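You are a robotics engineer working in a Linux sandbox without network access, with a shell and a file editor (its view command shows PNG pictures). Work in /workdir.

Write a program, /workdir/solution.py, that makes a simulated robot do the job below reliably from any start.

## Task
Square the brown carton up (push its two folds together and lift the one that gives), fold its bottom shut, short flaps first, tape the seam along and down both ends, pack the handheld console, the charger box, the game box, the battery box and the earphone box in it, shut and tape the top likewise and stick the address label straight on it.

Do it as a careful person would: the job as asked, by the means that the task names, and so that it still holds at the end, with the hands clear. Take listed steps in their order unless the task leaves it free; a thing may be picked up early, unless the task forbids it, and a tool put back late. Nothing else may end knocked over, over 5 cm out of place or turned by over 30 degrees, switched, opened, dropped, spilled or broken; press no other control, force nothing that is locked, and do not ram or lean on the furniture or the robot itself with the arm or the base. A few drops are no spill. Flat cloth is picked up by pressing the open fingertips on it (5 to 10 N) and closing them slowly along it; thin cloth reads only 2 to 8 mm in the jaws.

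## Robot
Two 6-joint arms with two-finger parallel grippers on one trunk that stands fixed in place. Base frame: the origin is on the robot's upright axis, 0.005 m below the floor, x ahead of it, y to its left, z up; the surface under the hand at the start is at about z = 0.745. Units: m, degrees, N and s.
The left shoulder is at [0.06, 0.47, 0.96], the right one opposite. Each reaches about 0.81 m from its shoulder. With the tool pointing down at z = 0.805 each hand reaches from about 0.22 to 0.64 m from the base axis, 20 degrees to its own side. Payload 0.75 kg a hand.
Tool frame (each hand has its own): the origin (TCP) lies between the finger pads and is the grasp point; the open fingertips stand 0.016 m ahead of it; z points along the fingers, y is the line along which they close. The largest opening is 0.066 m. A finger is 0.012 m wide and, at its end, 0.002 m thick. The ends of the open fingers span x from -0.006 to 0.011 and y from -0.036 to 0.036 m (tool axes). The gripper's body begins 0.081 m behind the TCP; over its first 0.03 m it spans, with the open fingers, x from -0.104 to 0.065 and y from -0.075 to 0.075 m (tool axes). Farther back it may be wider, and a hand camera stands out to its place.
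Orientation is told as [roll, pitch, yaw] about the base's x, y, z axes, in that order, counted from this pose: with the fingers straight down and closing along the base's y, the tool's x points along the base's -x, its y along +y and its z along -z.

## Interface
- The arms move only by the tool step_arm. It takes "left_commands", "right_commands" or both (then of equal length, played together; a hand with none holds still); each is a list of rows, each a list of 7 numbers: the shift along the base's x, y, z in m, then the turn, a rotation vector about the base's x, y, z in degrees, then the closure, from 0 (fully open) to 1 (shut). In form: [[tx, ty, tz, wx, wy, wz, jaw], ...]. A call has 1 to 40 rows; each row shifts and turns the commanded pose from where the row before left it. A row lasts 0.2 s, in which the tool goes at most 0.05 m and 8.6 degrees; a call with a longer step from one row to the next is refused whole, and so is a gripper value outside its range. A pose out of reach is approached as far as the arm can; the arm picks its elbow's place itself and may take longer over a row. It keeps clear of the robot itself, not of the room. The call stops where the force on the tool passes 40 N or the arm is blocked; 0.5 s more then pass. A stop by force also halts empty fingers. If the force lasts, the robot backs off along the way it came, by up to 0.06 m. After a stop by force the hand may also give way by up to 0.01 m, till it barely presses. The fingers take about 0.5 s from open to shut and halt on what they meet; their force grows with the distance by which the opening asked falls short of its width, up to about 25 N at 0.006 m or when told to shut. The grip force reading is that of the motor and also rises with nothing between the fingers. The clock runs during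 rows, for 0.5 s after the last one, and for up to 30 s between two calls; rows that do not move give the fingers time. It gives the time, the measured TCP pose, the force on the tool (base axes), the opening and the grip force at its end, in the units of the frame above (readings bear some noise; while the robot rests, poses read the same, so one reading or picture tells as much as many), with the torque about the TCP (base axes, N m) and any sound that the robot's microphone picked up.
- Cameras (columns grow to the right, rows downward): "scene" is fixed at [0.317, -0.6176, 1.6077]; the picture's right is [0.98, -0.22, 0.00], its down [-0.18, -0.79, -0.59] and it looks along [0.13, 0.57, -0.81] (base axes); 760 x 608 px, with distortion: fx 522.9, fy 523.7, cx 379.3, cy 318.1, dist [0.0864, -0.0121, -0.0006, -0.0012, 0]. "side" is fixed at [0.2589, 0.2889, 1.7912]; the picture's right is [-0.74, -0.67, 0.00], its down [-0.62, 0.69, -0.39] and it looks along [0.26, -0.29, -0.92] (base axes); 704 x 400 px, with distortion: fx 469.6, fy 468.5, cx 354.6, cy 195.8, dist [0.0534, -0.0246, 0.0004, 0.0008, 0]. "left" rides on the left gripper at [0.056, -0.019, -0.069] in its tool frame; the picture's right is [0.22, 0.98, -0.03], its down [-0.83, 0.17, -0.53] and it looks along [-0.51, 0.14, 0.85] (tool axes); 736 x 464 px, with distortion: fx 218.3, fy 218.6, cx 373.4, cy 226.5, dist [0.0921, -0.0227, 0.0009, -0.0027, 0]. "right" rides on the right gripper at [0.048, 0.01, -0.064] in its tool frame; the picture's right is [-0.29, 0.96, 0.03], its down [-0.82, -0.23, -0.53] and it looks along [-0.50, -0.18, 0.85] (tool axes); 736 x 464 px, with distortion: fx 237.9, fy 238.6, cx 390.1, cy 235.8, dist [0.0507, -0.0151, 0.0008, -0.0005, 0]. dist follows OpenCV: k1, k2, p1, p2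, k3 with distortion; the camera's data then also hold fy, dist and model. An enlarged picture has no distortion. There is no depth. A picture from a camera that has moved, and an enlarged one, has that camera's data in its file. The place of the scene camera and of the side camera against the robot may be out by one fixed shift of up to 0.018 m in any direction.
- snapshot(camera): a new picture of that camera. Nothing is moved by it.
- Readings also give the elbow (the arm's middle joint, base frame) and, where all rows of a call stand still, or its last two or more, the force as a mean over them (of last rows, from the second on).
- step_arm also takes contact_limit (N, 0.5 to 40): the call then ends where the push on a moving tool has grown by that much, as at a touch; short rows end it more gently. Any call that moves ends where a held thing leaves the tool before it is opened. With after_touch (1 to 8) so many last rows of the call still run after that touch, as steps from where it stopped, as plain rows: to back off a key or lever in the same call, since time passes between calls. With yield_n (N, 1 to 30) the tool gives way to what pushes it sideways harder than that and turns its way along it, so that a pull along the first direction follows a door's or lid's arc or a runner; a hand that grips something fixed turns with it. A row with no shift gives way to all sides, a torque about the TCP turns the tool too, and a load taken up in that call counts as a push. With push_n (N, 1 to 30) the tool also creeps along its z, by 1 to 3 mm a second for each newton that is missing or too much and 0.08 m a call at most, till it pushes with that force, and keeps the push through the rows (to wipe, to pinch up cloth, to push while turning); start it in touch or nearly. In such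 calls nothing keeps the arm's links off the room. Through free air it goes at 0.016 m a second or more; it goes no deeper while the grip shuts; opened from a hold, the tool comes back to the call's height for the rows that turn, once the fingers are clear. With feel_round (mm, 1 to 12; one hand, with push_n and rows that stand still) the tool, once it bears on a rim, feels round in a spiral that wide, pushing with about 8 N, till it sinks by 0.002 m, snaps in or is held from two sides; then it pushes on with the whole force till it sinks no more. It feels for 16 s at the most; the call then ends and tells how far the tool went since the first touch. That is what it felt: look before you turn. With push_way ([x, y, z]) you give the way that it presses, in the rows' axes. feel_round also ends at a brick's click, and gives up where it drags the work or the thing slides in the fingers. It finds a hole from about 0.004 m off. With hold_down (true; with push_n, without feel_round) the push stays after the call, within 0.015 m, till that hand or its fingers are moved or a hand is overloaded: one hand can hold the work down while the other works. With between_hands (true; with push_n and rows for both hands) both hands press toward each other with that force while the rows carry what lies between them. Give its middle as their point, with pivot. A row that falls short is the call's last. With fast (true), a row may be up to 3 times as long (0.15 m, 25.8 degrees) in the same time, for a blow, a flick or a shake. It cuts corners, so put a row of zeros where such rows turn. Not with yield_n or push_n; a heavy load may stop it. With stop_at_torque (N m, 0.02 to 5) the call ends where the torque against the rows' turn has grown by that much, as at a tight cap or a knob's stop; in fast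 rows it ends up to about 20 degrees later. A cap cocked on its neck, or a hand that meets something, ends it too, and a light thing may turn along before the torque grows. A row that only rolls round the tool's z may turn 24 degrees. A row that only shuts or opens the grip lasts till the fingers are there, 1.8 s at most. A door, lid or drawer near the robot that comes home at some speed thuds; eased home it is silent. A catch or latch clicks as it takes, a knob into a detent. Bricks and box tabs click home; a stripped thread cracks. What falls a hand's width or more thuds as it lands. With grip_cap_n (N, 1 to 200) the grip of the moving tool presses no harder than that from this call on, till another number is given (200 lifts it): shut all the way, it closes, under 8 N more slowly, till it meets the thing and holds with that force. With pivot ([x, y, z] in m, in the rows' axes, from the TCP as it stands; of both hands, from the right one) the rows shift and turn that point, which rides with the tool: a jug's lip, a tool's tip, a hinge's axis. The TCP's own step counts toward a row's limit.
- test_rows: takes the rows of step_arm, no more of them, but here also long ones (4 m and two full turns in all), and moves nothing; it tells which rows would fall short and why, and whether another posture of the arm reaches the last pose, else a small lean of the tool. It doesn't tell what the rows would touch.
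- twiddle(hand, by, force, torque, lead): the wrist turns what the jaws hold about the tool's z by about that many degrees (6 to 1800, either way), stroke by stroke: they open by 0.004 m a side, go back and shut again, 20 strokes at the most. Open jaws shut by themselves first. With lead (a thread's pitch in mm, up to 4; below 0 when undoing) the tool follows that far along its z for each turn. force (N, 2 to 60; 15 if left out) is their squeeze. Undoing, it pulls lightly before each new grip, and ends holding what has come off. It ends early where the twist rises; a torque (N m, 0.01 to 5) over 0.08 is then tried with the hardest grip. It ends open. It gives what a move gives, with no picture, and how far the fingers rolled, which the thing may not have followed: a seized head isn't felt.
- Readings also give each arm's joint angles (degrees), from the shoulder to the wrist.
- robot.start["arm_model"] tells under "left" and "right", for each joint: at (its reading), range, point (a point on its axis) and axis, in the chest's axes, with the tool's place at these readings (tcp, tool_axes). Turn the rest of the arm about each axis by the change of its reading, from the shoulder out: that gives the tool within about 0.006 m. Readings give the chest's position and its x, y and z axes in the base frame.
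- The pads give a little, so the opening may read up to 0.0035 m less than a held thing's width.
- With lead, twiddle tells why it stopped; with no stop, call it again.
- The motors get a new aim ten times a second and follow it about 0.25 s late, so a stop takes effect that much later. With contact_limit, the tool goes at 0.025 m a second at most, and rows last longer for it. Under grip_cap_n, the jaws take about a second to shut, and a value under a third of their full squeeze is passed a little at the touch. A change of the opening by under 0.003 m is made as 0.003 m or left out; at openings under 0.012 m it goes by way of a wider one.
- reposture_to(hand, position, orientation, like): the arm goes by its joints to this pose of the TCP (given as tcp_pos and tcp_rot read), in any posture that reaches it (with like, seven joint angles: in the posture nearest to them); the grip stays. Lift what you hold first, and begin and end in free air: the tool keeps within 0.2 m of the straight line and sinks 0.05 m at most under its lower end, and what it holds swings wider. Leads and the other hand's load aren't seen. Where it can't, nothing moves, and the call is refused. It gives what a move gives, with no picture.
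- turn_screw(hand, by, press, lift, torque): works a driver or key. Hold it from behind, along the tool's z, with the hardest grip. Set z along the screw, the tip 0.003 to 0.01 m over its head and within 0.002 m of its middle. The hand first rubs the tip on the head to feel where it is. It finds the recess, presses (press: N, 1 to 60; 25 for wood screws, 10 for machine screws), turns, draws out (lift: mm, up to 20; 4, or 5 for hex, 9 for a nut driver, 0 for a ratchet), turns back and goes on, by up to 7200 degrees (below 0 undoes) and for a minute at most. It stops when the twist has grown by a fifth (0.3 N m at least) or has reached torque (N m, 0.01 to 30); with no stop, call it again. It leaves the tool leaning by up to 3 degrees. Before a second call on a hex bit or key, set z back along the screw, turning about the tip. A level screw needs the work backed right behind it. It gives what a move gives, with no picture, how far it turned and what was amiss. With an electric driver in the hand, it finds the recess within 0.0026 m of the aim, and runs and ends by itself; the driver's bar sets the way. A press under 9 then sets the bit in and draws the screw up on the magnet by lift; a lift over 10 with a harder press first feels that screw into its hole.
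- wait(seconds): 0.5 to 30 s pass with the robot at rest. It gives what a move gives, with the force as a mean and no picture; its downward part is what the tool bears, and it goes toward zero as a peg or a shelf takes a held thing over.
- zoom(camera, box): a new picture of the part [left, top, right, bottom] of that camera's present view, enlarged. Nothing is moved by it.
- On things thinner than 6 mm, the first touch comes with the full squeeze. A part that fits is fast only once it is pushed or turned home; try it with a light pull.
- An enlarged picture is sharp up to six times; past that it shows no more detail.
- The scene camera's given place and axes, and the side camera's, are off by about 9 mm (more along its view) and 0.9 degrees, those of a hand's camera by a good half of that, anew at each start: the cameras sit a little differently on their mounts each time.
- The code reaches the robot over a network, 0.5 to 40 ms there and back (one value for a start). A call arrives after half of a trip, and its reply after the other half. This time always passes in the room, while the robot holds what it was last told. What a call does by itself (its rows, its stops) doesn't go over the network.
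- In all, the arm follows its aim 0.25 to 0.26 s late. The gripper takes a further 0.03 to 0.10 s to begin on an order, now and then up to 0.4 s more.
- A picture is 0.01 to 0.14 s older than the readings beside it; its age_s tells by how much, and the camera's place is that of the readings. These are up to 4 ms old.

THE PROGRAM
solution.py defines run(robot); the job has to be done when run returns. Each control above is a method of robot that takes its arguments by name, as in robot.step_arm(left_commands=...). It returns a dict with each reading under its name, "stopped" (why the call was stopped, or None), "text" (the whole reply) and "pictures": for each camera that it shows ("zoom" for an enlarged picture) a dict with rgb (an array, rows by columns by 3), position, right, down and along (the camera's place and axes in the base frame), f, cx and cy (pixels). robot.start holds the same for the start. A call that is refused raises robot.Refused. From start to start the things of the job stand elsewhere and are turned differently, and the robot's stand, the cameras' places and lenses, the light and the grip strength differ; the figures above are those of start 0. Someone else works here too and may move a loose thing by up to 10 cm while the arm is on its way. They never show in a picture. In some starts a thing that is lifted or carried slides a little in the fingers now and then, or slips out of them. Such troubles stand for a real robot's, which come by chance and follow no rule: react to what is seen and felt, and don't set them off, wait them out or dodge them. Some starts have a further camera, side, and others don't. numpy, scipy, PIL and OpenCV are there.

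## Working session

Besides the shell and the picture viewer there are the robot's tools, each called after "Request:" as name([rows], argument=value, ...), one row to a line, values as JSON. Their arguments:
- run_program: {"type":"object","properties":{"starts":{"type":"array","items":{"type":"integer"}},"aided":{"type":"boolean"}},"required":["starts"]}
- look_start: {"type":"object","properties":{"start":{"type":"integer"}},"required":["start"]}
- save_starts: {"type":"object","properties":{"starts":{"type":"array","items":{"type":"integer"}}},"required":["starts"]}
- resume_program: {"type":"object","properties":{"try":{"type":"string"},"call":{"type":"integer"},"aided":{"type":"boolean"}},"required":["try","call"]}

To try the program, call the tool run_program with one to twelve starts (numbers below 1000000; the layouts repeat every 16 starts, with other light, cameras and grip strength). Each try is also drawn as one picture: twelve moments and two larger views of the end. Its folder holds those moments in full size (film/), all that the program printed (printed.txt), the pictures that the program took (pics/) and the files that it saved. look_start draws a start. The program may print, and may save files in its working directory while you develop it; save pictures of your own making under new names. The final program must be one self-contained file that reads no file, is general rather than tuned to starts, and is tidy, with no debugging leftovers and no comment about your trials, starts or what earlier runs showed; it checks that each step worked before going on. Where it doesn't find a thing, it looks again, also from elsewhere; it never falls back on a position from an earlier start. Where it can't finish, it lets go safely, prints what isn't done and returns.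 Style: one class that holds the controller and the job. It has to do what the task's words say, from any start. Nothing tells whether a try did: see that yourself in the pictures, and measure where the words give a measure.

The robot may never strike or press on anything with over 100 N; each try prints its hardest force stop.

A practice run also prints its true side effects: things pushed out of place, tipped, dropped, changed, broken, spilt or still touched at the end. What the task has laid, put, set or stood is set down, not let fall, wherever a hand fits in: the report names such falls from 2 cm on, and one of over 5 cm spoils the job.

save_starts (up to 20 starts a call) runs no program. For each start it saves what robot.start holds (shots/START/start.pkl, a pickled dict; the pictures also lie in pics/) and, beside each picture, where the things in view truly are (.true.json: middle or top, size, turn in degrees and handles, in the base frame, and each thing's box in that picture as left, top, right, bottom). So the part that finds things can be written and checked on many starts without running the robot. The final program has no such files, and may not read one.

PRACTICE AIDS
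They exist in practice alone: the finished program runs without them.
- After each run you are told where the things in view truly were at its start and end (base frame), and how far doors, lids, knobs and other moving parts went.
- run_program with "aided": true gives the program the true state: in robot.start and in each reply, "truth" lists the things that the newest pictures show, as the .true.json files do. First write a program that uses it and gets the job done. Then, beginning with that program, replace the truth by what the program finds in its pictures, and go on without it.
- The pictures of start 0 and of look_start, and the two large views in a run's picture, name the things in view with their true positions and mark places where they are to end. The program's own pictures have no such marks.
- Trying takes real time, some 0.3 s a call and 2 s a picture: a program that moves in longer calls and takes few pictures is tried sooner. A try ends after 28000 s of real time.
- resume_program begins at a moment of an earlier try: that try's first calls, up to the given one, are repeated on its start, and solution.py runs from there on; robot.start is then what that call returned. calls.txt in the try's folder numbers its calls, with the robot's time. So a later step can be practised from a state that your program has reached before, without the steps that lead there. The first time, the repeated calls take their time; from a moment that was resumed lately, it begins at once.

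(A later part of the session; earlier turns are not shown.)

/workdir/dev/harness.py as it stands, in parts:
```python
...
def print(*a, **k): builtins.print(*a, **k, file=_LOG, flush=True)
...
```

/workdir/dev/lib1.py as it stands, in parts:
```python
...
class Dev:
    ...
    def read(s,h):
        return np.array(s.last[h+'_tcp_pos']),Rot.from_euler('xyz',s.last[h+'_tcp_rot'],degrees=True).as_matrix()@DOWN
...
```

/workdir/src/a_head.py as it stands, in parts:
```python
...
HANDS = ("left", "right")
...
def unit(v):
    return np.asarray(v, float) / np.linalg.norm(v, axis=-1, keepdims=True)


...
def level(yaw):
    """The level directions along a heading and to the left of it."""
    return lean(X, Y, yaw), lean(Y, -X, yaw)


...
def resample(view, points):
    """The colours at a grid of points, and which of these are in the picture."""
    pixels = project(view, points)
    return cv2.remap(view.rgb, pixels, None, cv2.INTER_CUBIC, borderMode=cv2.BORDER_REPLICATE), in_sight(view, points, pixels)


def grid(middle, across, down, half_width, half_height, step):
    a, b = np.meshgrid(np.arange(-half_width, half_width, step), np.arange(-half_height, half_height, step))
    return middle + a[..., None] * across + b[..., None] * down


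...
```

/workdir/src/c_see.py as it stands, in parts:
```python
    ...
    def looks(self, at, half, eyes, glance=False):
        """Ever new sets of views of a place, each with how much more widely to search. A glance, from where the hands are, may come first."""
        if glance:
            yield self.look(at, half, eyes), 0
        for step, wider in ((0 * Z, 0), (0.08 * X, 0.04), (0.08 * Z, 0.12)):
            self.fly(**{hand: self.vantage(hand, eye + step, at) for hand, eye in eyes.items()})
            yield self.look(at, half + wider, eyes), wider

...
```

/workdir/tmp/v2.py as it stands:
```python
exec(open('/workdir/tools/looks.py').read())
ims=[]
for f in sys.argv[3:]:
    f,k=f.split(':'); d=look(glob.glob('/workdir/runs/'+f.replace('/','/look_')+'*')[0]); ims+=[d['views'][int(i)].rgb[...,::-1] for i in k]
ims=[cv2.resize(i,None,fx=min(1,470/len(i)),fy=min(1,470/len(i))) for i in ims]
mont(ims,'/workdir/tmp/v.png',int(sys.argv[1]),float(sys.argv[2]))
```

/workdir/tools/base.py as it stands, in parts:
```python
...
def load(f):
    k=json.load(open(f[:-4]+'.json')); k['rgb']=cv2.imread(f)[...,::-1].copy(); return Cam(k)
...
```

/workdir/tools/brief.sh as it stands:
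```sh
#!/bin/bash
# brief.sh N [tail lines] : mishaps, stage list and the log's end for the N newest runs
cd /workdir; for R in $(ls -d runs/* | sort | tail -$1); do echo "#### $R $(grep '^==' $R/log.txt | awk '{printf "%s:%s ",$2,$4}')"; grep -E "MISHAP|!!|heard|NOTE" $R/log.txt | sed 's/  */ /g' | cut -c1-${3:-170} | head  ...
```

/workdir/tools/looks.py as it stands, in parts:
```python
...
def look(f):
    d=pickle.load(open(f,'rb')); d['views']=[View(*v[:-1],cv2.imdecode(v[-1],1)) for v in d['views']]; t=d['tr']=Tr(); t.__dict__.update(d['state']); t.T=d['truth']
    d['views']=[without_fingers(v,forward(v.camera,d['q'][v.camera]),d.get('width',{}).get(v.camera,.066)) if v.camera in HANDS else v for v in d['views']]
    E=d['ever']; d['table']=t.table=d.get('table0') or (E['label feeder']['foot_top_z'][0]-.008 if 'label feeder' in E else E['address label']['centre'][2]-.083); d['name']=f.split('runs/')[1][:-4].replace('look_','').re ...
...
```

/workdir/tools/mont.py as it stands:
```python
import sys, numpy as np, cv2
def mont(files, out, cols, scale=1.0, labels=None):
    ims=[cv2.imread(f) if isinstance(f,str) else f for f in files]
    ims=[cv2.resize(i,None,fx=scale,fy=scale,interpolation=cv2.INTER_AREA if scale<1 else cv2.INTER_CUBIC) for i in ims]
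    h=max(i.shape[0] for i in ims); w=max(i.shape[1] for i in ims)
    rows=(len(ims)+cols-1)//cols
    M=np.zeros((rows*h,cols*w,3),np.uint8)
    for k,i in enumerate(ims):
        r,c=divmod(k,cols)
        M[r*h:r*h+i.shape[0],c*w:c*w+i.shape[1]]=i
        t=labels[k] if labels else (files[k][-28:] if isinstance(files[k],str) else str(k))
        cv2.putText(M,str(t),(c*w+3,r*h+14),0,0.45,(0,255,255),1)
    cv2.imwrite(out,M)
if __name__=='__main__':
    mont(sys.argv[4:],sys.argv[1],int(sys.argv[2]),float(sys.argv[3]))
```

Request:
run_program(starts=[0,2,6,13], aided=true)

```text
start 0: the program ran to its end; ended at 581 s after 323 calls; force stops 0; side effects: none; picture: runs/084_start0/film.png
truly, at the start (base frame, m): brown carton middle [0.402, 0.073, 0.747], turned -82.0 degrees; handheld console middle [0.537, 0.358, 0.763], turned -112.0 degrees; brown carton inside top [0.358, 0.066, 0.824], turned -82.0 degrees; charger box middle [0.614, 0.282, 0.771], turned 17.0 degrees; game box middle [0.645, 0.417, 0.763], turned -106.0 degrees; battery box middle [0.71, 0.265, 0.764], turned -159.0 degrees; earphone box middle [0.721, 0.377, 0.767], turned 164.0 degrees; address label middle [0.314, -0.424, 0.828], turned -101.0 degrees; brown carton back bottom flap middle [0.334, -0.088, 0.756], turned to 0.0 degrees (shut 90.0, open 0.0); brown carton back wall middle [0.422, -0.076, 0.756], turned to 178.0 degrees (shut 90.0, open 0.0); brown carton front bottom flap middle [0.314, 0.06, 0.747], turned to 0.0 degrees (shut 90.0, open 0.0); brown carton right bottom flap middle [0.343, -0.122, 0.75], turned to -0.0 degrees (shut 90.0, open 0.0); brown carton right wall middle [0.427, -0.111, 0.75], turned to 2.0 degrees (shut 90.0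, open 0.0); brown carton left bottom flap middle [0.313, 0.096, 0.754], turned to 0.0 degrees (shut 90.0, open 0.0); brown carton left wall middle [0.397, 0.107, 0.754], turned to 2.0 degrees (shut 90.0, open 0.0); brown carton back top flap middle [0.51, -0.064, 0.756], turned to 0.0 degrees (shut 90.0, open 0.0)
truly, at the end (base frame, m): brown carton middle [0.376, -0.074, 0.872], turned -38.0 degrees; handheld console middle [0.537, 0.358, 0.763], turned -112.0 degrees; brown carton inside top [0.423, -0.014, 0.916], turned -38.0 degrees; charger box middle [0.614, 0.282, 0.771], turned 17.0 degrees; game box middle [0.645, 0.417, 0.763], turned -106.0 degrees; battery box middle [0.71, 0.265, 0.764], turned -159.0 degrees; earphone box middle [0.721, 0.377, 0.767], turned 164.0 degrees; address label middle [0.312, -0.427, 0.828], turned -100.0 degrees; brown carton right bottom flap middle [0.482, -0.06, 0.919], turned to 90.0 degrees (shut 90.0, open 0.0); brown carton right wall middle [0.512, -0.083, 0.872], turned to 89.3 degrees (shut 90.0, open 0.0); brown carton front bottom flap middle [0.399, -0.044, 0.922], turned to 90.3 degrees (shut 90.0, open 0.0); brown carton back bottom flap middle [0.448, 0.015, 0.922], turned to 90.3 degrees (shut 90.0, open 0.0); brown carton left bottom flap middle [0.366, 0.031, 0.919], turned to 90.0 degrees (shut 90.0, open 0.0); brown carton right top flap middle [0.512, -0.084, 0.787], turned to -0.0 degrees (shut 90.0, open 0.0); red tape gun middle [0.441, -0.335, 0.782], turned -15.0 degrees; brown carton left wall middle [0.336, 0.055, 0.872], turned to 89.3 degrees (shut 90.0, open 0.0)
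truly, parts that move: brown carton back bottom flap turns from 90 (shut) to 0 (open) degrees: 0 at the start, -2.7 to 90.3 on the way, 90.3 at the end; brown carton back wall turns from 90 (shut) to 0 (open) degrees: 178 at the start, 45 to 178 on the way, 90.7 at the end; brown carton front bottom flap turns from 90 (shut) to 0 (open) degrees: 0 at the start, 0 to 90.3 on the way, 90.3 at the end; brown carton right bottom flap turns from 90 (shut) to 0 (open) degrees: -0 at the start, -0 to 140.7 on the way, 90 at the end; brown carton right wall turns from 90 (shut) to 0 (open) degrees: 2 at the start, 2 to 135 on the way, 89.3 at the end; brown carton left bottom flap turns from 90 (shut) to 0 (open) degrees: 0 at the start, 0 to 140.8 on the way, 90 at the end; brown carton left wall turns from 90 (shut) to 0 (open) degrees: 2 at the start, 2 to 92.2 on the way, 89.3 at the end; brown carton back top flap turns from 90 (shut) to 0 (open) degrees: 0 at the start, -0.3 to 0.9 on the way, 0 at the end

start 2: the program ran to its end; ended at 570 s after 311 calls; force stops 0; side effects: none; picture: runs/084_start2/film.png
truly, at the start (base frame, m): brown carton middle [0.488, 0.083, 0.747], turned -103.0 degrees; handheld console middle [0.648, 0.497, 0.763], turned -30.0 degrees; brown carton inside top [0.445, 0.094, 0.823], turned -103.0 degrees; charger box middle [0.567, 0.448, 0.769], turned 82.0 degrees; game box middle [0.667, 0.397, 0.761], turned -105.0 degrees; battery box middle [0.543, 0.336, 0.762], turned -75.0 degrees; earphone box middle [0.669, 0.278, 0.765], turned 10.0 degrees; address label middle [0.333, -0.416, 0.828], turned -103.0 degrees; brown carton back bottom flap middle [0.367, -0.042, 0.756], turned to 0.0 degrees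 (shut 90.0, open 0.0); brown carton right bottom flap middle [0.362, -0.077, 0.749], turned to -0.0 degrees (shut 90.0, open 0.0); brown carton back wall middle [0.453, -0.063, 0.756], turned to 178.0 degrees (shut 90.0, open 0.0); brown carton front bottom flap middle [0.402, 0.104, 0.747], turned to 0.0 degrees (shut 90.0, open 0.0); brown carton left bottom flap middle [0.414, 0.137, 0.753], turned to 0.0 degrees (shut 90.0, open 0.0); brown carton back top flap middle [0.54, -0.083, 0.756], turned to 0.0 degrees (shut 90.0, open 0.0); brown carton right top flap middle [0.528, -0.116, 0.749], turned to -0.0 degrees (shut 90.0, open 0.0); brown carton left wall middle [0.496, 0.117, 0.753], turned to 2.0 degrees (shut 90.0, open 0.0)
truly, at the end (base frame, m): brown carton middle [0.367, -0.076, 0.871], turned -38.0 degrees; handheld console middle [0.648, 0.497, 0.763], turned -30.0 degrees; brown carton inside top [0.414, -0.015, 0.916], turned -38.0 degrees; charger box middle [0.567, 0.448, 0.769], turned 82.0 degrees; game box middle [0.667, 0.397, 0.761], turned -105.0 degrees; battery box middle [0.543, 0.336, 0.762], turned -75.0 degrees; earphone box middle [0.669, 0.278, 0.765], turned 10.0 degrees; address label middle [0.332, -0.417, 0.828], turned -103.0 degrees; brown carton right bottom flap middle [0.473, -0.061, 0.918], turned to 90.0 degrees (shut 90.0, open 0.0); brown carton right wall middle [0.503, -0.085, 0.871], turned to 89.0 degrees (shut 90.0, open 0.0); brown carton front bottom flap middle [0.39, -0.046, 0.922], turned to 90.3 degrees (shut 90.0, open 0.0); brown carton back bottom flap middle [0.44, 0.014, 0.922], turned to 90.3 degrees (shut 90.0, open 0.0); brown carton right top flap middle [0.503, -0.085, 0.786], turned to -0.0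 degrees (shut 90.0, open 0.0); brown carton left bottom flap middle [0.357, 0.029, 0.918], turned to 90.0 degrees (shut 90.0, open 0.0); red tape gun middle [0.422, -0.323, 0.782], turned -17.0 degrees; brown carton left wall middle [0.327, 0.053, 0.871], turned to 89.0 degrees (shut 90.0, open 0.0)
truly, parts that move: brown carton back bottom flap turns from 90 (shut) to 0 (open) degrees: 0 at the start, -2.7 to 90.3 on the way, 90.3 at the end; brown carton right bottom flap turns from 90 (shut) to 0 (open) degrees: -0 at the start, -0 to 141.1 on the way, 90 at the end; brown carton back wall turns from 90 (shut) to 0 (open) degrees: 178 at the start, 45 to 178 on the way, 91 at the end; brown carton front bottom flap turns from 90 (shut) to 0 (open) degrees: 0 at the start, 0 to 90.3 on the way, 90.3 at the end; brown carton left bottom flap turns from 90 (shut) to 0 (open) degrees: 0 at the start, 0 to 141.6 on the way, 90 at the end; brown carton back top flap turns from 90 (shut) to 0 (open) degrees: 0 at the start, -0.7 to 0.4 on the way, 0 at the end; brown carton right top flap turns from 90 (shut) to 0 (open) degrees: -0 at the start, -0 to -0 on the way, -0 at the end; brown carton left wall turns from 90 (shut) to 0 (open) degrees: 2 at the start, 2 to 91.2 on the way, 89 at the end

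start 6: the program ran to its end; ended at 513 s after 302 calls; force stops 1, the hardest at 58 N; side effects: none; picture: runs/084_start6/film.png
truly, at the start (base frame, m): brown carton middle [0.469, 0.156, 0.74], turned -95.0 degrees; handheld console middle [0.311, 0.454, 0.756], turned 94.0 degrees; brown carton inside top [0.425, 0.16, 0.817], turned -95.0 degrees; charger box middle [0.391, 0.411, 0.763], turned -95.0 degrees; game box middle [0.378, 0.539, 0.755], turned -41.0 degrees; battery box middle [0.486, 0.427, 0.756], turned 58.0 degrees; earphone box middle [0.504, 0.542, 0.759], turned -32.0 degrees; address label middle [0.461, -0.352, 0.821], turned -83.0 degrees; brown carton back bottom flap middle [0.368, 0.015, 0.749], turned to 0.0 degrees (shut 90.0, open 0.0); brown carton right bottom flap middle [0.368, -0.021, 0.743], turned to -0.0 degrees (shut 90.0, open 0.0); black job board middle [0.413, 0.492, 0.742], turned -84.0 degrees; brown carton front bottom flap middle [0.381, 0.164, 0.74], turned to 0.0 degrees (shut 90.0, open 0.0); brown carton back wall middle [0.456, 0.007, 0.749], turned to 178.0 degrees (shut 90.0, open 0.0); brown carton left bottom flap middle [0.388, 0.199, 0.746], turned to 0.0 degrees (shut 90.0, open 0.0); brown carton right wall middle [0.453, -0.028, 0.743], turned to 2.0 degrees (shut 90.0, open 0.0); brown carton left wall middle [0.472, 0.191, 0.746], turned to 2.0 degrees (shut 90.0, open 0.0)
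truly, at the end (base frame, m): brown carton middle [0.512, -0.051, 0.791], turned -83.0 degrees; handheld console middle [0.427, 0.012, 0.755], turned -175.0 degrees; brown carton inside top [0.436, -0.06, 0.746], turned -83.0 degrees; charger box middle [0.404, -0.062, 0.759], turned -174.0 degrees; game box middle [0.378, 0.539, 0.755], turned -41.0 degrees; battery box middle [0.486, 0.427, 0.756], turned 58.0 degrees; earphone box middle [0.504, 0.542, 0.759], turned -32.0 degrees; address label middle [0.461, -0.352, 0.821], turned -83.0 degrees; brown carton back top flap middle [0.325, -0.074, 0.857], turned to -65.2 degrees (shut 90.0, open 0.0); brown carton right top flap middle [0.449, -0.171, 0.876], turned to 0.1 degrees (shut 90.0, open 0.0); brown carton left top flap middle [0.423, 0.046, 0.875], turned to 7.6 degrees (shut 90.0, open 0.0); brown carton back wall middle [0.36, -0.07, 0.791], turned to 90.7 degrees (shut 90.0, open 0.0); brown carton right wall middle [0.449, -0.172, 0.791], turned to 89.3 degrees (shut 90.0, open 0.0); brown carton front top flap middle [0.547, -0.046, 0.857], turned to -66.0 degrees (shut 90.0, open 0.0); brown carton left wall middle [0.423, 0.051, 0.791], turned to 89.3 degrees (shut 90.0, open 0.0); brown carton right bottom flap middle [0.444, -0.134, 0.744], turned to 89.9 degrees (shut 90.0, open 0.0)
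truly, parts that move: brown carton back bottom flap turns from 90 (shut) to 0 (open) degrees: 0 at the start, -2.6 to 90.3 on the way, 90.2 at the end; brown carton right bottom flap turns from 90 (shut) to 0 (open) degrees: -0 at the start, -0 to 140.5 on the way, 89.9 at the end; brown carton front bottom flap turns from 90 (shut) to 0 (open) degrees: 0 at the start, 0 to 90.3 on the way, 90.2 at the end; brown carton back wall turns from 90 (shut) to 0 (open) degrees: 178 at the start, 45 to 178 on the way, 90.7 at the end; brown carton left bottom flap turns from 90 (shut) to 0 (open) degrees: 0 at the start, 0 to 141 on the way, 89.9 at the end; brown carton right wall turns from 90 (shut) to 0 (open) degrees: 2 at the start, 2 to 135 on the way, 89.3 at the end; brown carton left wall turns from 90 (shut) to 0 (open) degrees: 2 at the start, 2 to 89.6 on the way, 89.3 at the end; brown carton left top flap turns from 90 (shut) to 0 (open) degrees: 0 at the start, 0 to 19.5 on the way, 7.6 at the end

start 13: the program ran to its end; ended at 342 s after 260 calls; force stops 2, the hardest at 40 N; side effects: none; picture: runs/084_start13/film.png
truly, at the start (base frame, m): brown carton middle [0.473, 0.128, 0.744], turned -93.0 degrees; handheld console middle [0.734, 0.376, 0.761], turned 48.0 degrees; brown carton inside top [0.428, 0.131, 0.821], turned -93.0 degrees; charger box middle [0.692, 0.458, 0.768], turned -12.0 degrees; game box middle [0.622, 0.372, 0.76], turned -76.0 degrees; battery box middle [0.576, 0.541, 0.761], turned -99.0 degrees; earphone box middle [0.549, 0.428, 0.764], turned -52.0 degrees; address label middle [0.422, -0.364, 0.826], turned -88.0 degrees; brown carton back bottom flap middle [0.376, -0.017, 0.754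], turned to 0.0 degrees (shut 90.0, open 0.0); brown carton right bottom flap middle [0.379, -0.052, 0.747], turned to -0.0 degrees (shut 90.0, open 0.0); brown carton back wall middle [0.465, -0.021, 0.754], turned to 178.0 degrees (shut 90.0, open 0.0); brown carton right wall middle [0.463, -0.057, 0.747], turned to 2.0 degrees (shut 90.0, open 0.0); brown carton front bottom flap middle [0.384, 0.133, 0.744], turned to 0.0 degrees (shut 90.0, open 0.0); brown carton left bottom flap middle [0.39, 0.168, 0.751], turned to 0.0 degrees (shut 90.0, open 0.0); brown carton back top flap middle [0.554, -0.026, 0.754], turned to 0.0 degrees (shut 90.0, open 0.0); brown carton left wall middle [0.474, 0.163, 0.751], turned to 2.0 degrees (shut 90.0, open 0.0)
truly, at the end (base frame, m): brown carton middle [0.39, -0.033, 0.869], turned -26.0 degrees; handheld console middle [0.734, 0.376, 0.761], turned 48.0 degrees; brown carton inside top [0.424, 0.036, 0.914], turned -26.0 degrees; charger box middle [0.692, 0.458, 0.768], turned -12.0 degrees; game box middle [0.622, 0.372, 0.76], turned -76.0 degrees; battery box middle [0.576, 0.541, 0.761], turned -99.0 degrees; earphone box middle [0.549, 0.428, 0.764], turned -52.0 degrees; address label middle [0.422, -0.364, 0.826], turned -88.0 degrees; brown carton right bottom flap middle [0.492, 0.004, 0.917], turned to 88.3 degrees (shut 90.0, open 0.0); brown carton right wall middle [0.526, -0.014, 0.869], turned to 88.5 degrees (shut 90.0, open 0.0); brown carton front bottom flap middle [0.404, -0.006, 0.943], turned to 53.2 degrees (shut 90.0, open 0.0); brown carton left bottom flap middle [0.359, 0.066, 0.917], turned to 88.3 degrees (shut 90.0, open 0.0); brown carton back bottom flap middle [0.448, 0.076, 0.943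], turned to 52.8 degrees (shut 90.0, open 0.0); brown carton right top flap middle [0.525, -0.014, 0.784], turned to 1.4 degrees (shut 90.0, open 0.0); brown carton left wall middle [0.325, 0.084, 0.869], turned to 88.5 degrees (shut 90.0, open 0.0); red tape gun middle [0.627, -0.036, 0.772], turned -129.0 degrees
truly, parts that move: brown carton back bottom flap turns from 90 (shut) to 0 (open) degrees: 0 at the start, -2.5 to 90.3 on the way, 52.8 at the end; brown carton right bottom flap turns from 90 (shut) to 0 (open) degrees: -0 at the start, -0 to 140.8 on the way, 88.3 at the end; brown carton back wall turns from 90 (shut) to 0 (open) degrees: 178 at the start, 45 to 178 on the way, 91.5 at the end; brown carton right wall turns from 90 (shut) to 0 (open) degrees: 2 at the start, 2 to 135 on the way, 88.5 at the end; brown carton front bottom flap turns from 90 (shut) to 0 (open) degrees: 0 at the start, 0 to 90.3 on the way, 53.2 at the end; brown carton left bottom flap turns from 90 (shut) to 0 (open) degrees: 0 at the start, 0 to 141.1 on the way, 88.3 at the end; brown carton back top flap turns from 90 (shut) to 0 (open) degrees: 0 at the start, 0 to 0 on the way, 0 at the end; brown carton left wall turns from 90 (shut) to 0 (open) degrees: 2 at the start, 2 to 89.7 on the way, 88.5 at the end
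```

```bash
cd /workdir; tools/brief.sh 4 4
```

```text
#### runs/084_start0 survey:0 table:49 open:74 square:89 stand:100 short1:112 slide1:124 long1:132 tape1:141 
 heard 191 ['snap']
 heard 245 ['snap']
 heard 307 ['snap']
...
 held ([-5,3,2],[0.7,0.9,2.0]) true-seen ([2,6,0],[-0.0,0.3,-0.7]) [0.22]
 carton [422,-15,-38,0,82,80,40,56] err [-2,-1,0,1,-8,-10,-50,-35] [0.29] #32
 tape False 00bcccdccccddcb000008 000000000000001000000 #34
RuntimeError: the tape has gaps
#### runs/084_start13 survey:0 table:49 open:74 square:89 stand:100 short1:112 slide1:124 long1:132 tape1:141 
 !! 164 stopped in row 7 (right hand): the arm was blocked; the commanded pose is now the measured one ['stopped in row 7 (right hand): the arm was blocked; the commanded
 !! 165 stopped in row 3 (right hand): the force on the tool passed its limit at 40 N (the readings are from after the stop); the commanded pose is now the measured one [
 MISHAP 165 the arms were stopped: stopped in row 3 (right hand): the force on the tool passed its limit at 40 N (the readings are from after the stop); the commanded pos
 !! 199 stopped in row 21 (right hand): the force on the tool passed its limit at 40 N (the readings are from after the stop); the commanded pose is now the measured one 
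 MISHAP 199 the arms were stopped: stopped in row 21 (right hand): the force on the tool passed its limit at 40 N (the readings are from after the stop); the commanded po
 MISHAP 212 the right hand cannot get to [ 0.53 -0.03 0.87]
 MISHAP 221 the right hand cannot get to [ 0.53 -0.03 0.87]
 MISHAP 230 the right hand cannot get to [ 0.53 -0.03 0.87]
 MISHAP 239 the right hand cannot get to [ 0.53 -0.03 0.87]
 MISHAP 248 the right hand cannot get to [ 0.53 -0.03 0.87]
...
 carton [422,36,-26,-2,90,90,53,52] err [-4,1,0,0,2,2,0,-1] [0.31] #29
 carton [422,36,-26,-1,90,90,53,51] err [-4,1,0,0,2,2,0,-2] [0.32] #30
 tape False 922000110000000000000 00000000000052f000000 #32
RuntimeError: the right hand cannot get to [ 0.53 -0.03 0.87]
#### runs/084_start2 survey:0 table:49 open:74 square:89 stand:100 short1:112 slide1:124 long1:132 tape1:141 
 heard 179 ['snap']
 heard 233 ['snap']
 heard 295 ['snap']
...
 held ([3,2,-9],[-0.4,-0.7,-0.8]) true-seen ([1,1,7],[-0.1,0.5,-0.5]) [0.32]
 carton [418,-11,-39,0,90,88,83,71] err [3,5,0,1,0,-2,-8,-19] [0.32] #31
 tape False 8abccdcdccccbcb000bbb 0000000000ccccd223000 #33
RuntimeError: the tape has gaps
#### runs/084_start6 survey:0 table:49 open:74 square:89 stand:100 short1:112 slide1:124 long1:132 tape1:141 flip:195 splay:225 items:234 pack:240 
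 heard 179 ['snap']
 !! 290 stopped in row 5 (left hand): the force on the tool passed its limit at 58 N (the readings are from after the stop); the commanded pose is now the measured one ['
 MISHAP 290 the arms were stopped: stopped in row 5 (left hand): the force on the tool passed its limit at 58 N (the readings are from after the stop); the commanded pose
...
 inside han0.27 cha0.03 gam0.03 bat0.1 ear0.0
 drag charger box [ 0.399 0.055 -7.156] [ 0.437 0.272 -7.156]
 carton [438,-60,-83,0,7,2,-66,-65] err [2,0,0,-1,-1,2,0,0] [0.25] #40
RuntimeError: the left hand cannot get to [ 0.43 -0.01 0.97]
```

```bash
cd /workdir && grep -h "  tape " runs/084_start{0,2,6}/log.txt; ls runs/084_start0 | tr '\n' ' ' | cut -c1-900
```

```text
  tape False 00ccccddddccccb000009 000000000000010000000 #21
  tape False 00ccccdccccccdc000008 000000000000011100000 #27
  tape False 00bcccdccccddcb000008 000000000000001000000 #34
  tape False 9abccdcdcccccbc000cba 000000000cccdcd223000 #20
  tape False 8abccdcccccbccb000bbb 0000000000ccccd223000 #26
  tape False 8abccdcdccccbcb000bbb 0000000000ccccd223000 #33
  tape True 99abbcdddeeedde000dcc 00000000ccdddef345000 #20
calls.txt film film.png log.txt long1.pkl look_001_table.pkl look_002_table.pkl look_003_table.pkl look_004_table.pkl look_005_table.pkl look_006_table.pkl look_007_table.pkl look_008_table.pkl look_009_open.pkl look_010_square.pkl look_011_stand.pkl look_012_short1.pkl look_013_slide1.pkl look_014_long1.pkl look_015_tape1.pkl look_016_tape1.pkl look_017_tape1.pkl look_018_tape1.pkl look_019_tape1.pkl look_020_tape1.pkl look_021_tape1.pkl look_022_tape1.pkl look_023_tape1.pkl look_024_tape1.pkl look_025_tape1.pkl look_026_tape1.pkl look_027_tape1.pkl look_028_tape1.pkl look_029_tape1.pkl look_030_tape1.pkl look_031_tape1.pkl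 look_032_tape1.pkl look_033_tape1.pkl look_034_tape1.pkl open.pkl pics printed.txt short1.pkl shots.pkl slide1.pkl solution.py square.pkl stand.pkl survey.pkl table.pkl tape1.pkl 
```

```bash
cd /workdir && python3 tmp/v2.py 2 0.9 084_start0/020:0 084_start0/021:0 084_start2/019:0 084_start2/020:0 084_start6/019:0 084_start6/020:0
```

```text
(no output)
```

View /workdir/tmp/v.png

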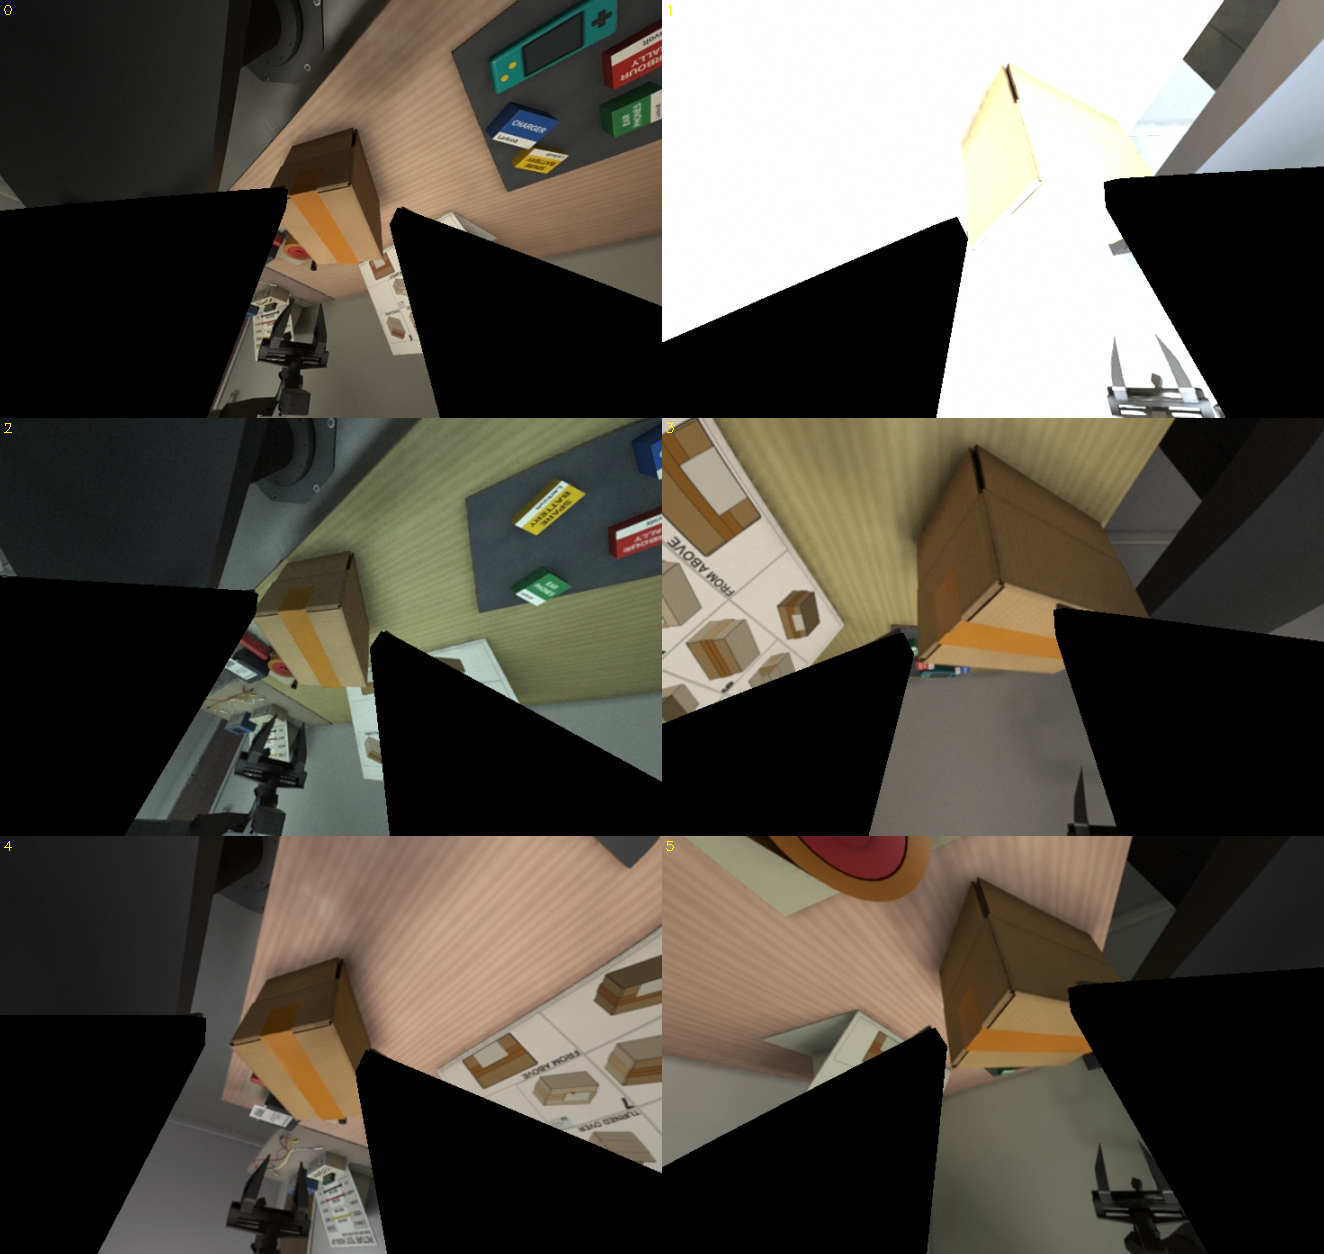

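```bash
cd /workdir && cat > tmp/x1.py <<'EOF'
exec(open('/workdir/tools/looks.py').read())
for R in sys.argv[1:]:
    o={}
    for f in sorted(glob.glob('/workdir/runs/%s/look_*'%R)):
        d=pickle.load(open(f,'rb'))
        for v in d['views']:
            im=cv2.imdecode(v[-1],1); o.setdefault(v[0],[]).append('%d:%d/%d'%(int(f.split('look_')[1][:3]),im.mean(),100*(im.min(2)>250).mean()))
    print(R)
    for k in HANDS: print(' ',k,*o[k])
EOF
python3 tmp/x1.py 084_start0 084_start6;  python3 tmp/v2.py 3 0.6 084_start0/001:0 084_start0/014:1 084_start0/015:0 084_start0/016:0 084_start0/018:1 084_start0/019:1; python3 tools/mont.py tmp/v1.png 4 0.4 shots/{0,16,32,1004}/pics/000_right.png
```

```text
084_start0
  left 3:54/0 4:60/0 7:59/0 8:56/0 9:53/0 10:51/0 11:49/0 12:47/0 13:49/0 14:54/0 18:64/0 19:51/0 20:48/0 24:67/0 25:43/0 26:47/0 28:53/0 31:73/0 32:52/0 33:48/0
  right 1:168/52 2:176/62 6:176/61 8:166/53 9:165/52 10:168/54 11:165/50 12:163/50 13:166/50 14:164/50 15:164/42 16:155/49 17:163/59 18:148/36 19:165/50 21:167/55 22:169/47 23:162/57 24:147/36 25:164/49 27:167/54 28:165/49 29:171/49 30:162/55 31:145/35 32:165/50 34:167/54
084_start6
  left 3:87/0 4:75/0 7:73/0 8:72/0 9:74/0 10:75/0 11:69/0 12:77/0 13:76/0 14:73/0 17:83/0 18:78/0 19:72/0 21:70/0 22:70/0 23:72/0 24:68/0 25:74/0 26:74/0 28:57/0 29:69/0 30:80/0 31:80/0 32:72/0 34:57/0 35:74/0 36:67/0 37:71/0 38:73/0 40:78/0
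  right 1:55/0 2:65/0 6:59/0 8:58/0 9:63/0 10:57/0 11:54/0 12:56/0 13:48/0 14:56/0 15:65/0 16:53/0 17:47/0 18:52/0 20:57/0 21:49/0 22:56/0 23:55/0 24:49/0 29:57/0 35:55/0 40:56/0
```

View /workdir/tmp/v.png

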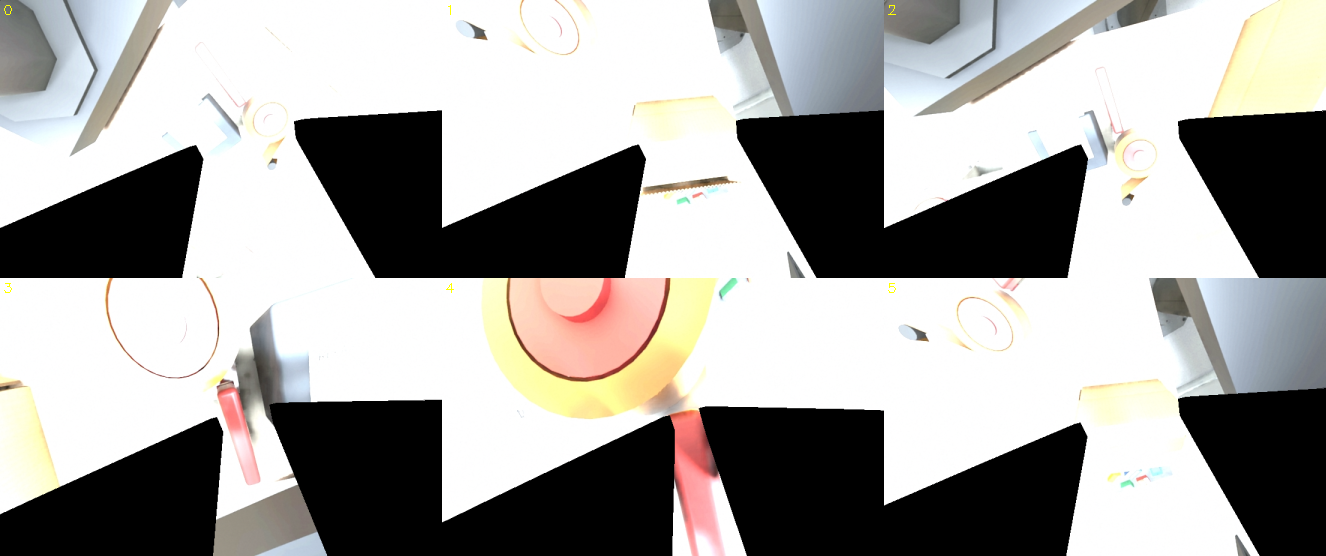

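```bash
cd /workdir && ls runs/084_start0/pics | head -20 | tr '\n' ' '; cat > tmp/x2.py <<'EOF'
exec(open('/workdir/tools/looks.py').read())
st=lambda im:'%d/%d'%(im.mean(),100*(im.min(2)>250).mean())
for R in sorted(glob.glob('/workdir/runs/*/shots.pkl')):
    S=pickle.load(open(R,'rb'))
    print(R.split('/')[-2],*[h[0]+' '+' '.join(st(cv2.imdecode(p['rgb'],1)) for c,p,g in S[:8] if c==h) for h in HANDS])
o=[]
for d in sorted(glob.glob('/workdir/shots/*/'),key=lambda d:int(d.split('/')[-2])):
    o.append(d.split('/')[-2]+':'+','.join(st(cv2.imread(d+'pics/000_%s.png'%h)) for h in HANDS))
print(*o)
EOF
python3 tmp/x2.py; cat start0/pics/000_right.json | tr -d ' \n'
```

```text
000_left.json 000_left.png 000_right.json 000_right.png 000_scene.json 000_scene.png 000_side.json 000_side.png 004_left.json 004_left.png 005_right.json 005_right.png 007_left.json 007_left.png 008_right.json 008_right.png 011_left.json 011_left.png 012_right.json 012_right.png 072_start1 l 89/0 92/0 86/0 102/0 r 91/0 85/0 104/0 122/0
072_start10 l 91/0 94/0 88/0 101/0 r 81/0 84/0 82/0 111/0
072_start12 l 107/0 100/0 105/0 117/0 r 97/0 104/0 102/0 101/0
072_start5 l 112/0 111/0 109/0 115/0 r 114/0 116/0 121/0 123/0
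074_start10 l 91/0 94/0 88/0 101/0 r 81/0 84/0 82/0 111/0
074_start12 l 107/0 100/0 105/0 117/0 r 97/0 104/0 103/0 101/0
074_start3 l 101/0 103/0 101/0 111/0 r 110/0 112/0 106/0 133/0
074_start5 l 112/0 111/0 109/0 115/0 r 114/0 116/0 121/0 123/0
075_start12 l 107/0 100/0 105/0 117/0 r 97/0 104/0 103/0 101/0
075_start3 l 101/0 103/0 101/0 110/0 r 110/0 112/0 106/0 133/0
075_start5 l 112/0 111/0 109/0 115/0 r 114/0 116/0 121/0 123/0
084_start0 l 82/0 79/0 74/0 80/0 r 228/78 230/77 238/78 242/79
084_start13 l 91/0 93/0 91/0 94/0 r 83/0 90/0 82/0 98/0
084_start2 l 89/0 89/0 92/0 85/0 r 94/0 84/0 95/0 105/0
084_start6 l 98/0 88/0 104/0 104/0 r 80/0 78/0 82/0 85/0
0:72/0,222/71 1:87/0,93/0 2:72/0,90/0 3:104/0,118/0 4:103/0,119/0 5:104/0,112/0 6:86/0,73/0 7:101/0,107/0 8:91/0,100/3 9:92/0,83/0 10:76/0,74/0 11:109/0,108/0 12:93/0,94/0 13:85/0,85/0 14:77/0,78/0 15:80/0,95/0 16:91/0,87/0 25:93/0,92/0 32:89/0,106/0 41:75/0,73/0 50:71/0,103/0 57:111/0,85/0 67:116/0,104/0 73:90/0,97/0 84:92/0,72/0 101:91/0,99/0 118:90/0,90/0 135:86/0,94/0 200:87/0,92/0 213:94/0,87/0 226:106/0,116/0 239:88/0,92/0 252:97/0,97/0 265:91/0,86/0 278:97/0,89/0 291:105/0,114/0 304:81/0,94/0 317:126/0,108/0 330:106/0,97/0 343:89/0,70/0 356:84/0,94/0 369:82/0,106/3 382:81/0,89/0 395:86/0,81/0 1004:73/0,83/0 1010:91/0,102/0 1021:110/0,88/0 1030:88/0,68/0
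{"position":[0.3058,-0.008,1.0272],"right":[0.2826,0.958,-0.05],"down":[0.8253,-0.2163,0.5216],"along":[0.4888,-0.1887,-0.8517],"f":237.9,"cx":390.1,"cy":235.8,"fy":238.6,"dist":[0.0507,-0.0151,0.0008,-0.0005,0],"model":"radial","age_s":0.085}
```

```bash
cd /workdir && cat > tmp/x3.py <<'EOF'
exec(open('/workdir/tools/looks.py').read())
ims=[]
for f in sys.argv[1:]:
    d=look(glob.glob('/workdir/runs/'+f.replace('/','/look_')+'*')[0]); c=d['state']['carton']; e,l=level(c[2]); m=np.r_[c[:2],d['state']['table']+d['state']['rim']]
    for v in d['views']:
        row=[]
        for P,n in ((grid(m-.114*e-.04*Z,Z,l,.04,.08,.0008),-e),(grid(m+.004*Z,e,l,.114,.08,.0008),Z),(grid(m+.114*e-.04*Z,-Z,l,.04,.08,.0008),e)):
            im,seen=resample(v,P); row.append(im*seen[...,None]*(unit(v.place-P[50,50])@n>.1))
        ims.append(np.hstack(row)[...,::-1].copy())
mont(ims,'/workdir/tmp/v.png',int(os.environ.get('C',3)),float(os.environ.get('S',1)))
EOF
python3 tmp/x3.py 084_start2/019 084_start2/020 084_start2/033 084_start6/019 084_start6/020 084_start0/020
```

```text
(no output)
```

View /workdir/tmp/v.png

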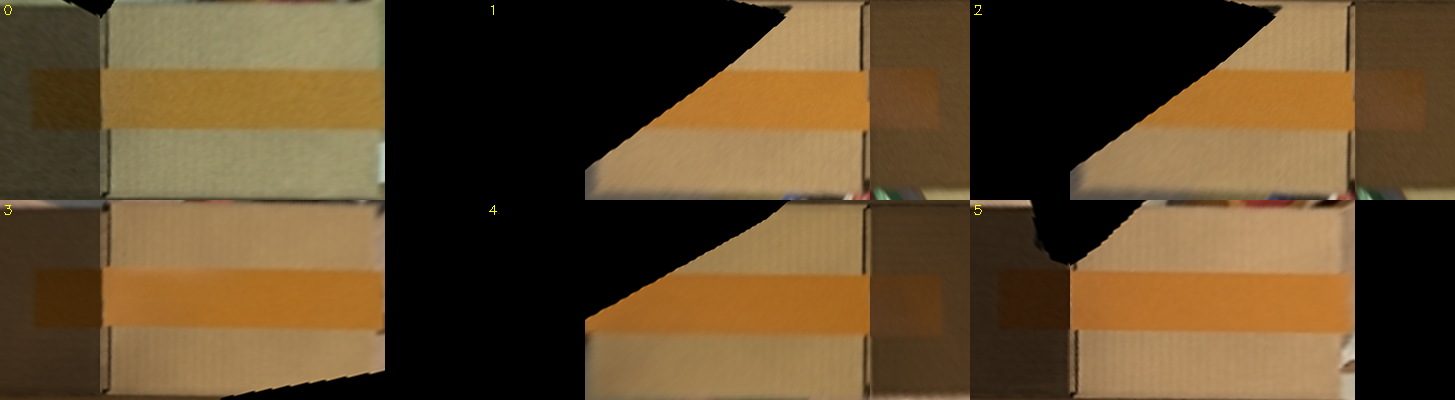

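```bash
cd /workdir && awk '/== tape1/,/ 200 [lr]/' runs/084_start13/log.txt | sed 's/  */ /g; s/, /,/g' | cut -c1-230 | head -42; grep -E "^  (adjust|label|gun|boards|items|sleeve)" runs/084_start13/log.txt | sed 's/, /,/g' | cut -c1-200 | head -9
```

```text
== tape1 call 141 t 235 cpu 25
 142 r [331,-296,1015] err [0,2,0] F [0,1,0] w65.7/0 q3 101 backB=52 backW=90 frontB=52 leftB=87 leftW=89 rightB=87 C[379,-74,869] -37/90
 gun [471,-245,2,777] err [-6,-1,0,-3] [0.54] #15
 146 r [404,-266,842] err [1,-1,-3] F [0,0,0] w36.7/0 q3 123 frontB=52 frontT=1 rightB=87 rightW=89 C[379,-74,869] -37/90
 gun [471,-245,2,777] err [-6,-1,0,-3] [0.47] #16
 150 r [403,-267,824] err [0,-1,-1] F [-1,-1,-1] w36.7/0 q3 124 frontB=52 frontT=1 rightB=87 rightW=89 C[379,-74,869] -37/90
 151 r [436,-263,763] err [0,0,1] F [0,-1,-1] w27.7/0 q3 122 frontT=1 leftB=87 rightB=87 rightW=89 C[379,-74,869] -37/90
 152 r [436,-263,763] err [0,0,1] F [0,-1,3] w21.9/22 q3 122 frontT=1 leftB=87 rightB=87 rightW=89 C[379,-74,869] -37/90
 clasp the tape gun [21.7,21.9]
 153 r [531,-254,906] err [-1,-1,-3] F [-1,0,-2] w21.9/22 q3 98 frontB=52 leftB=87 rightB=87 rightW=89 C[379,-74,869] -37/90
 154 r [533,-253,1009] err [1,0,0] F [1,0,0] w21.9/22 q3 89 roller [349,-118,-44] slip [0,0,0] box [426,-13,-38,0,88,88,53,53]
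 155 r [620,-147,1102] err [-1,0,4] F [1,0,1] w21.9/22 q3 63 roller [161,2,26] slip [0,0,0] box [426,-13,-38,0,88,88,53,53]
 156 l [446,21,1062] err [-3,1,-2] F [-1,0,0] w65.7/0 q3 80 roller [160,4,27] slip [0,1,0] box [426,-13,-38,0,88,88,53,53]
 held ([1,0,1],[0.3,-0.0,0.1]) true-seen ([-4,2,-3],[-0.2,0.9,-0.3]) [0.32]
 161 l [386,18,1003] err [2,1,2] F [0,0,0] w65.7/0 q3 83 r [663,-178,968] err [2,-1,1] F [3,1,1] w21.9/21 q3 57 roller [144,4,-47] slip [0,0,0] box [426,-13,-38,0,88,88,53,53]
 162 l [383,17,924] err [0,0,4] F [1,-3,18] w64.2/0 q3 92 roller [143,4,-47] slip [0,0,0] box [426,-13,-38,0,90,90,90,90]
 163 l [383,17,924] err [0,0,4] F [-3,2,16] w64.2/0 q3 92 r [650,-166,951] err [0,2,-14] F [15,-1,-2] w22.6/22 q3 60 roller [126,3,-65] slip [0,1,4] box [426,-13,-38,0,90,90,90,90]
 !! 164 stopped in row 7 (right hand): the arm was blocked; the commanded pose is now the measured one ['stopped in row 7 (right hand): the arm was blocked; the commanded pose is now the measured one']
 164 r [649,-165,965] err [-1,2,-57] F [7,1,6] w23.4/21 q3 56 roller [127,-3,-55] slip [0,0,7] box [426,-14,-38,0,90,90,88,88]
 !! 165 stopped in row 3 (right hand): the force on the tool passed its limit at 40 N (the readings are from after the stop); the commanded pose is now the measured one ['stopped in row 3 (right hand): the force on the tool passed
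 165 r [641,-164,923] err [75,-60,-215] F [-10,-1,4] w23.2/21 q3 69 roller [125,-13,-103] slip [0,1,6] box [426,-14,-38,0,90,90,86,86]
 MISHAP 165 the arms were stopped: stopped in row 3 (right hand): the force on the tool passed its limit at 40 N (the readings are from after the stop); the commanded pose is now the measured one
 165 l [383,17,928] err [0,0,0] F [-3,4,0] w65.4/0 q3 92 r [641,-164,923] err [0,0,0] F [-13,-2,-2] w23.2/21 q3 62 roller [125,-13,-103] slip [0,1,6] box [426,-14,-38,0,90,90,86,86]
 168 l [383,17,928] err [0,0,0] F [-4,4,1] w65.4/0 q3 92 roller [125,-13,-101] slip [0,1,6] box [426,-14,-38,0,90,90,86,86]
 169 l [383,26,1004] err [0,-1,10] F [0,-1,-1] w65.7/0 q3 88 roller [125,-13,-101] slip [0,1,6] box [426,-13,-38,0,88,88,53,53]
 170 r [642,-163,923] err [1,1,8] F [-9,-2,-1] w23.2/22 q3 62 roller [125,-12,-102] slip [0,0,6] box [426,-13,-38,0,88,88,53,53]
 171 r [642,-163,916] err [1,1,9] F [-7,-1,-1] w23.2/22 q3 62 roller [126,-10,-109] slip [0,1,6] box [426,-13,-38,0,88,88,53,53]
 172 r [643,-163,911] err [2,1,12] F [0,0,0] w23.2/22 q3 62 roller [127,-10,-116] slip [0,1,6] box [426,-13,-38,0,88,88,53,53]
 173 r [643,-163,903] err [2,1,11] F [-1,0,0] w23.2/21 q3 63 roller [127,-10,-124] slip [0,1,6] box [426,-13,-38,0,88,88,53,53]
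 174 r [643,-163,895] err [2,1,12] F [0,1,0] w23.2/21 q3 63 roller [127,-10,-132] slip [0,1,6] box [426,-13,-38,0,88,88,53,53]
 175 r [643,-163,885] err [2,1,9] F [-3,-1,0] w23.2/22 q3 63 roller [127,-10,-142] slip [0,1,6] box [426,-13,-38,0,88,88,53,53]
 176 r [643,-163,877] err [2,1,10] F [-1,0,1] w23.2/22 q3 63 roller [127,-9,-149] slip [0,1,6] box [426,-13,-38,0,88,88,53,53]
 177 r [644,-163,872] err [3,0,13] F [0,-2,2] w23.2/21 q3 63 roller [127,-9,-153] slip [0,0,6] box [426,-13,-38,0,88,88,53,53]
 178 r [645,-164,872] err [4,0,21] F [1,0,5] w23.0/22 q3 63 roller [127,-9,-152] slip [0,-1,5] box [426,-13,-38,0,88,88,53,53]
 179 r [649,-163,871] err [8,0,27] F [4,1,8] w22.6/21 q3 63 roller [127,-10,-150] slip [0,-2,4] box [426,-13,-38,0,88,88,53,53]
 180 r [647,-164,861] err [6,0,17] F [16,3,-1] w33.6/0 q3 63 backB=52 backW=90 frontB=52 leftB=87 leftW=89 rightB=87 rightW=89 C[374,-70,869] -38/90
 181 r [641,-171,936] err [1,-1,8] F [1,0,-1] w33.6/0 q3 62 backB=52 backW=90 frontB=52 leftB=87 leftW=89 rightB=87 rightW=89 C[374,-70,869] -38/90
 182 r [635,-177,1005] err [1,1,3] F [2,1,-1] w33.6/0 q3 60 backB=52 backW=90 frontB=52 leftB=87 leftW=89 rightB=87 rightW=89 C[374,-70,869] -38/90
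 183 l [314,217,1062] err [2,0,2] F [0,0,0] w65.7/0 q3 93 r [332,-173,1054] err [1,0,1] F [0,0,-1] w65.5/0 q3 82 backB=52 backW=90 frontB=52 frontT=1 leftB=87 leftW=89 rightB=87 rightW=89 C[374,-70,869] -38/90
 carton [418,-9,-38,-1,87,89,53,52] err [-4,1,0,0,-1,1,0,-1] [0.36] #18
 188 r [485,-192,976] err [2,-1,1] F [1,1,0] w65.5/0 q3 74 backB=52 frontB=52 leftB=87 leftW=89 rightB=87 rightT=1 rightW=89 C[374,-70,869] -38/90
 tape False 933000000000000000000 00000000000052e000000 #20
  label [417,-365,2,824] err [-5,-1,0,-2] [0.7] #1
  gun [471,-245,2,777] err [-6,-1,0,-3] [0.54] #2
  items han[-4,0,0,-6] cha[-4,0,0,-5] gam[-4,-1,0,-5] bat[-4,0,1,-5] ear[-5,0,0,-5] [0.43,0.41,0.61,0.57,0.43,0.59] #5
  sleeve t740.4 [466,129,-93,2] err [-7,1,0,0] [0.51,0.53,0.21] #8
  boards [[479,-305,-88,740],[623,434,57,738]] table 740.4 743.0
  sleeve t739.7 [465,86,-89,33] err [-7,2,1,-1] [0.26] #9
  sleeve t739.7 [471,91,-87,90] err [-4,-2,1,0] [0.28] #10
  gun [471,-245,2,777] err [-6,-1,0,-3] [0.54] #15
  gun [471,-245,2,777] err [-6,-1,0,-3] [0.47] #16
```

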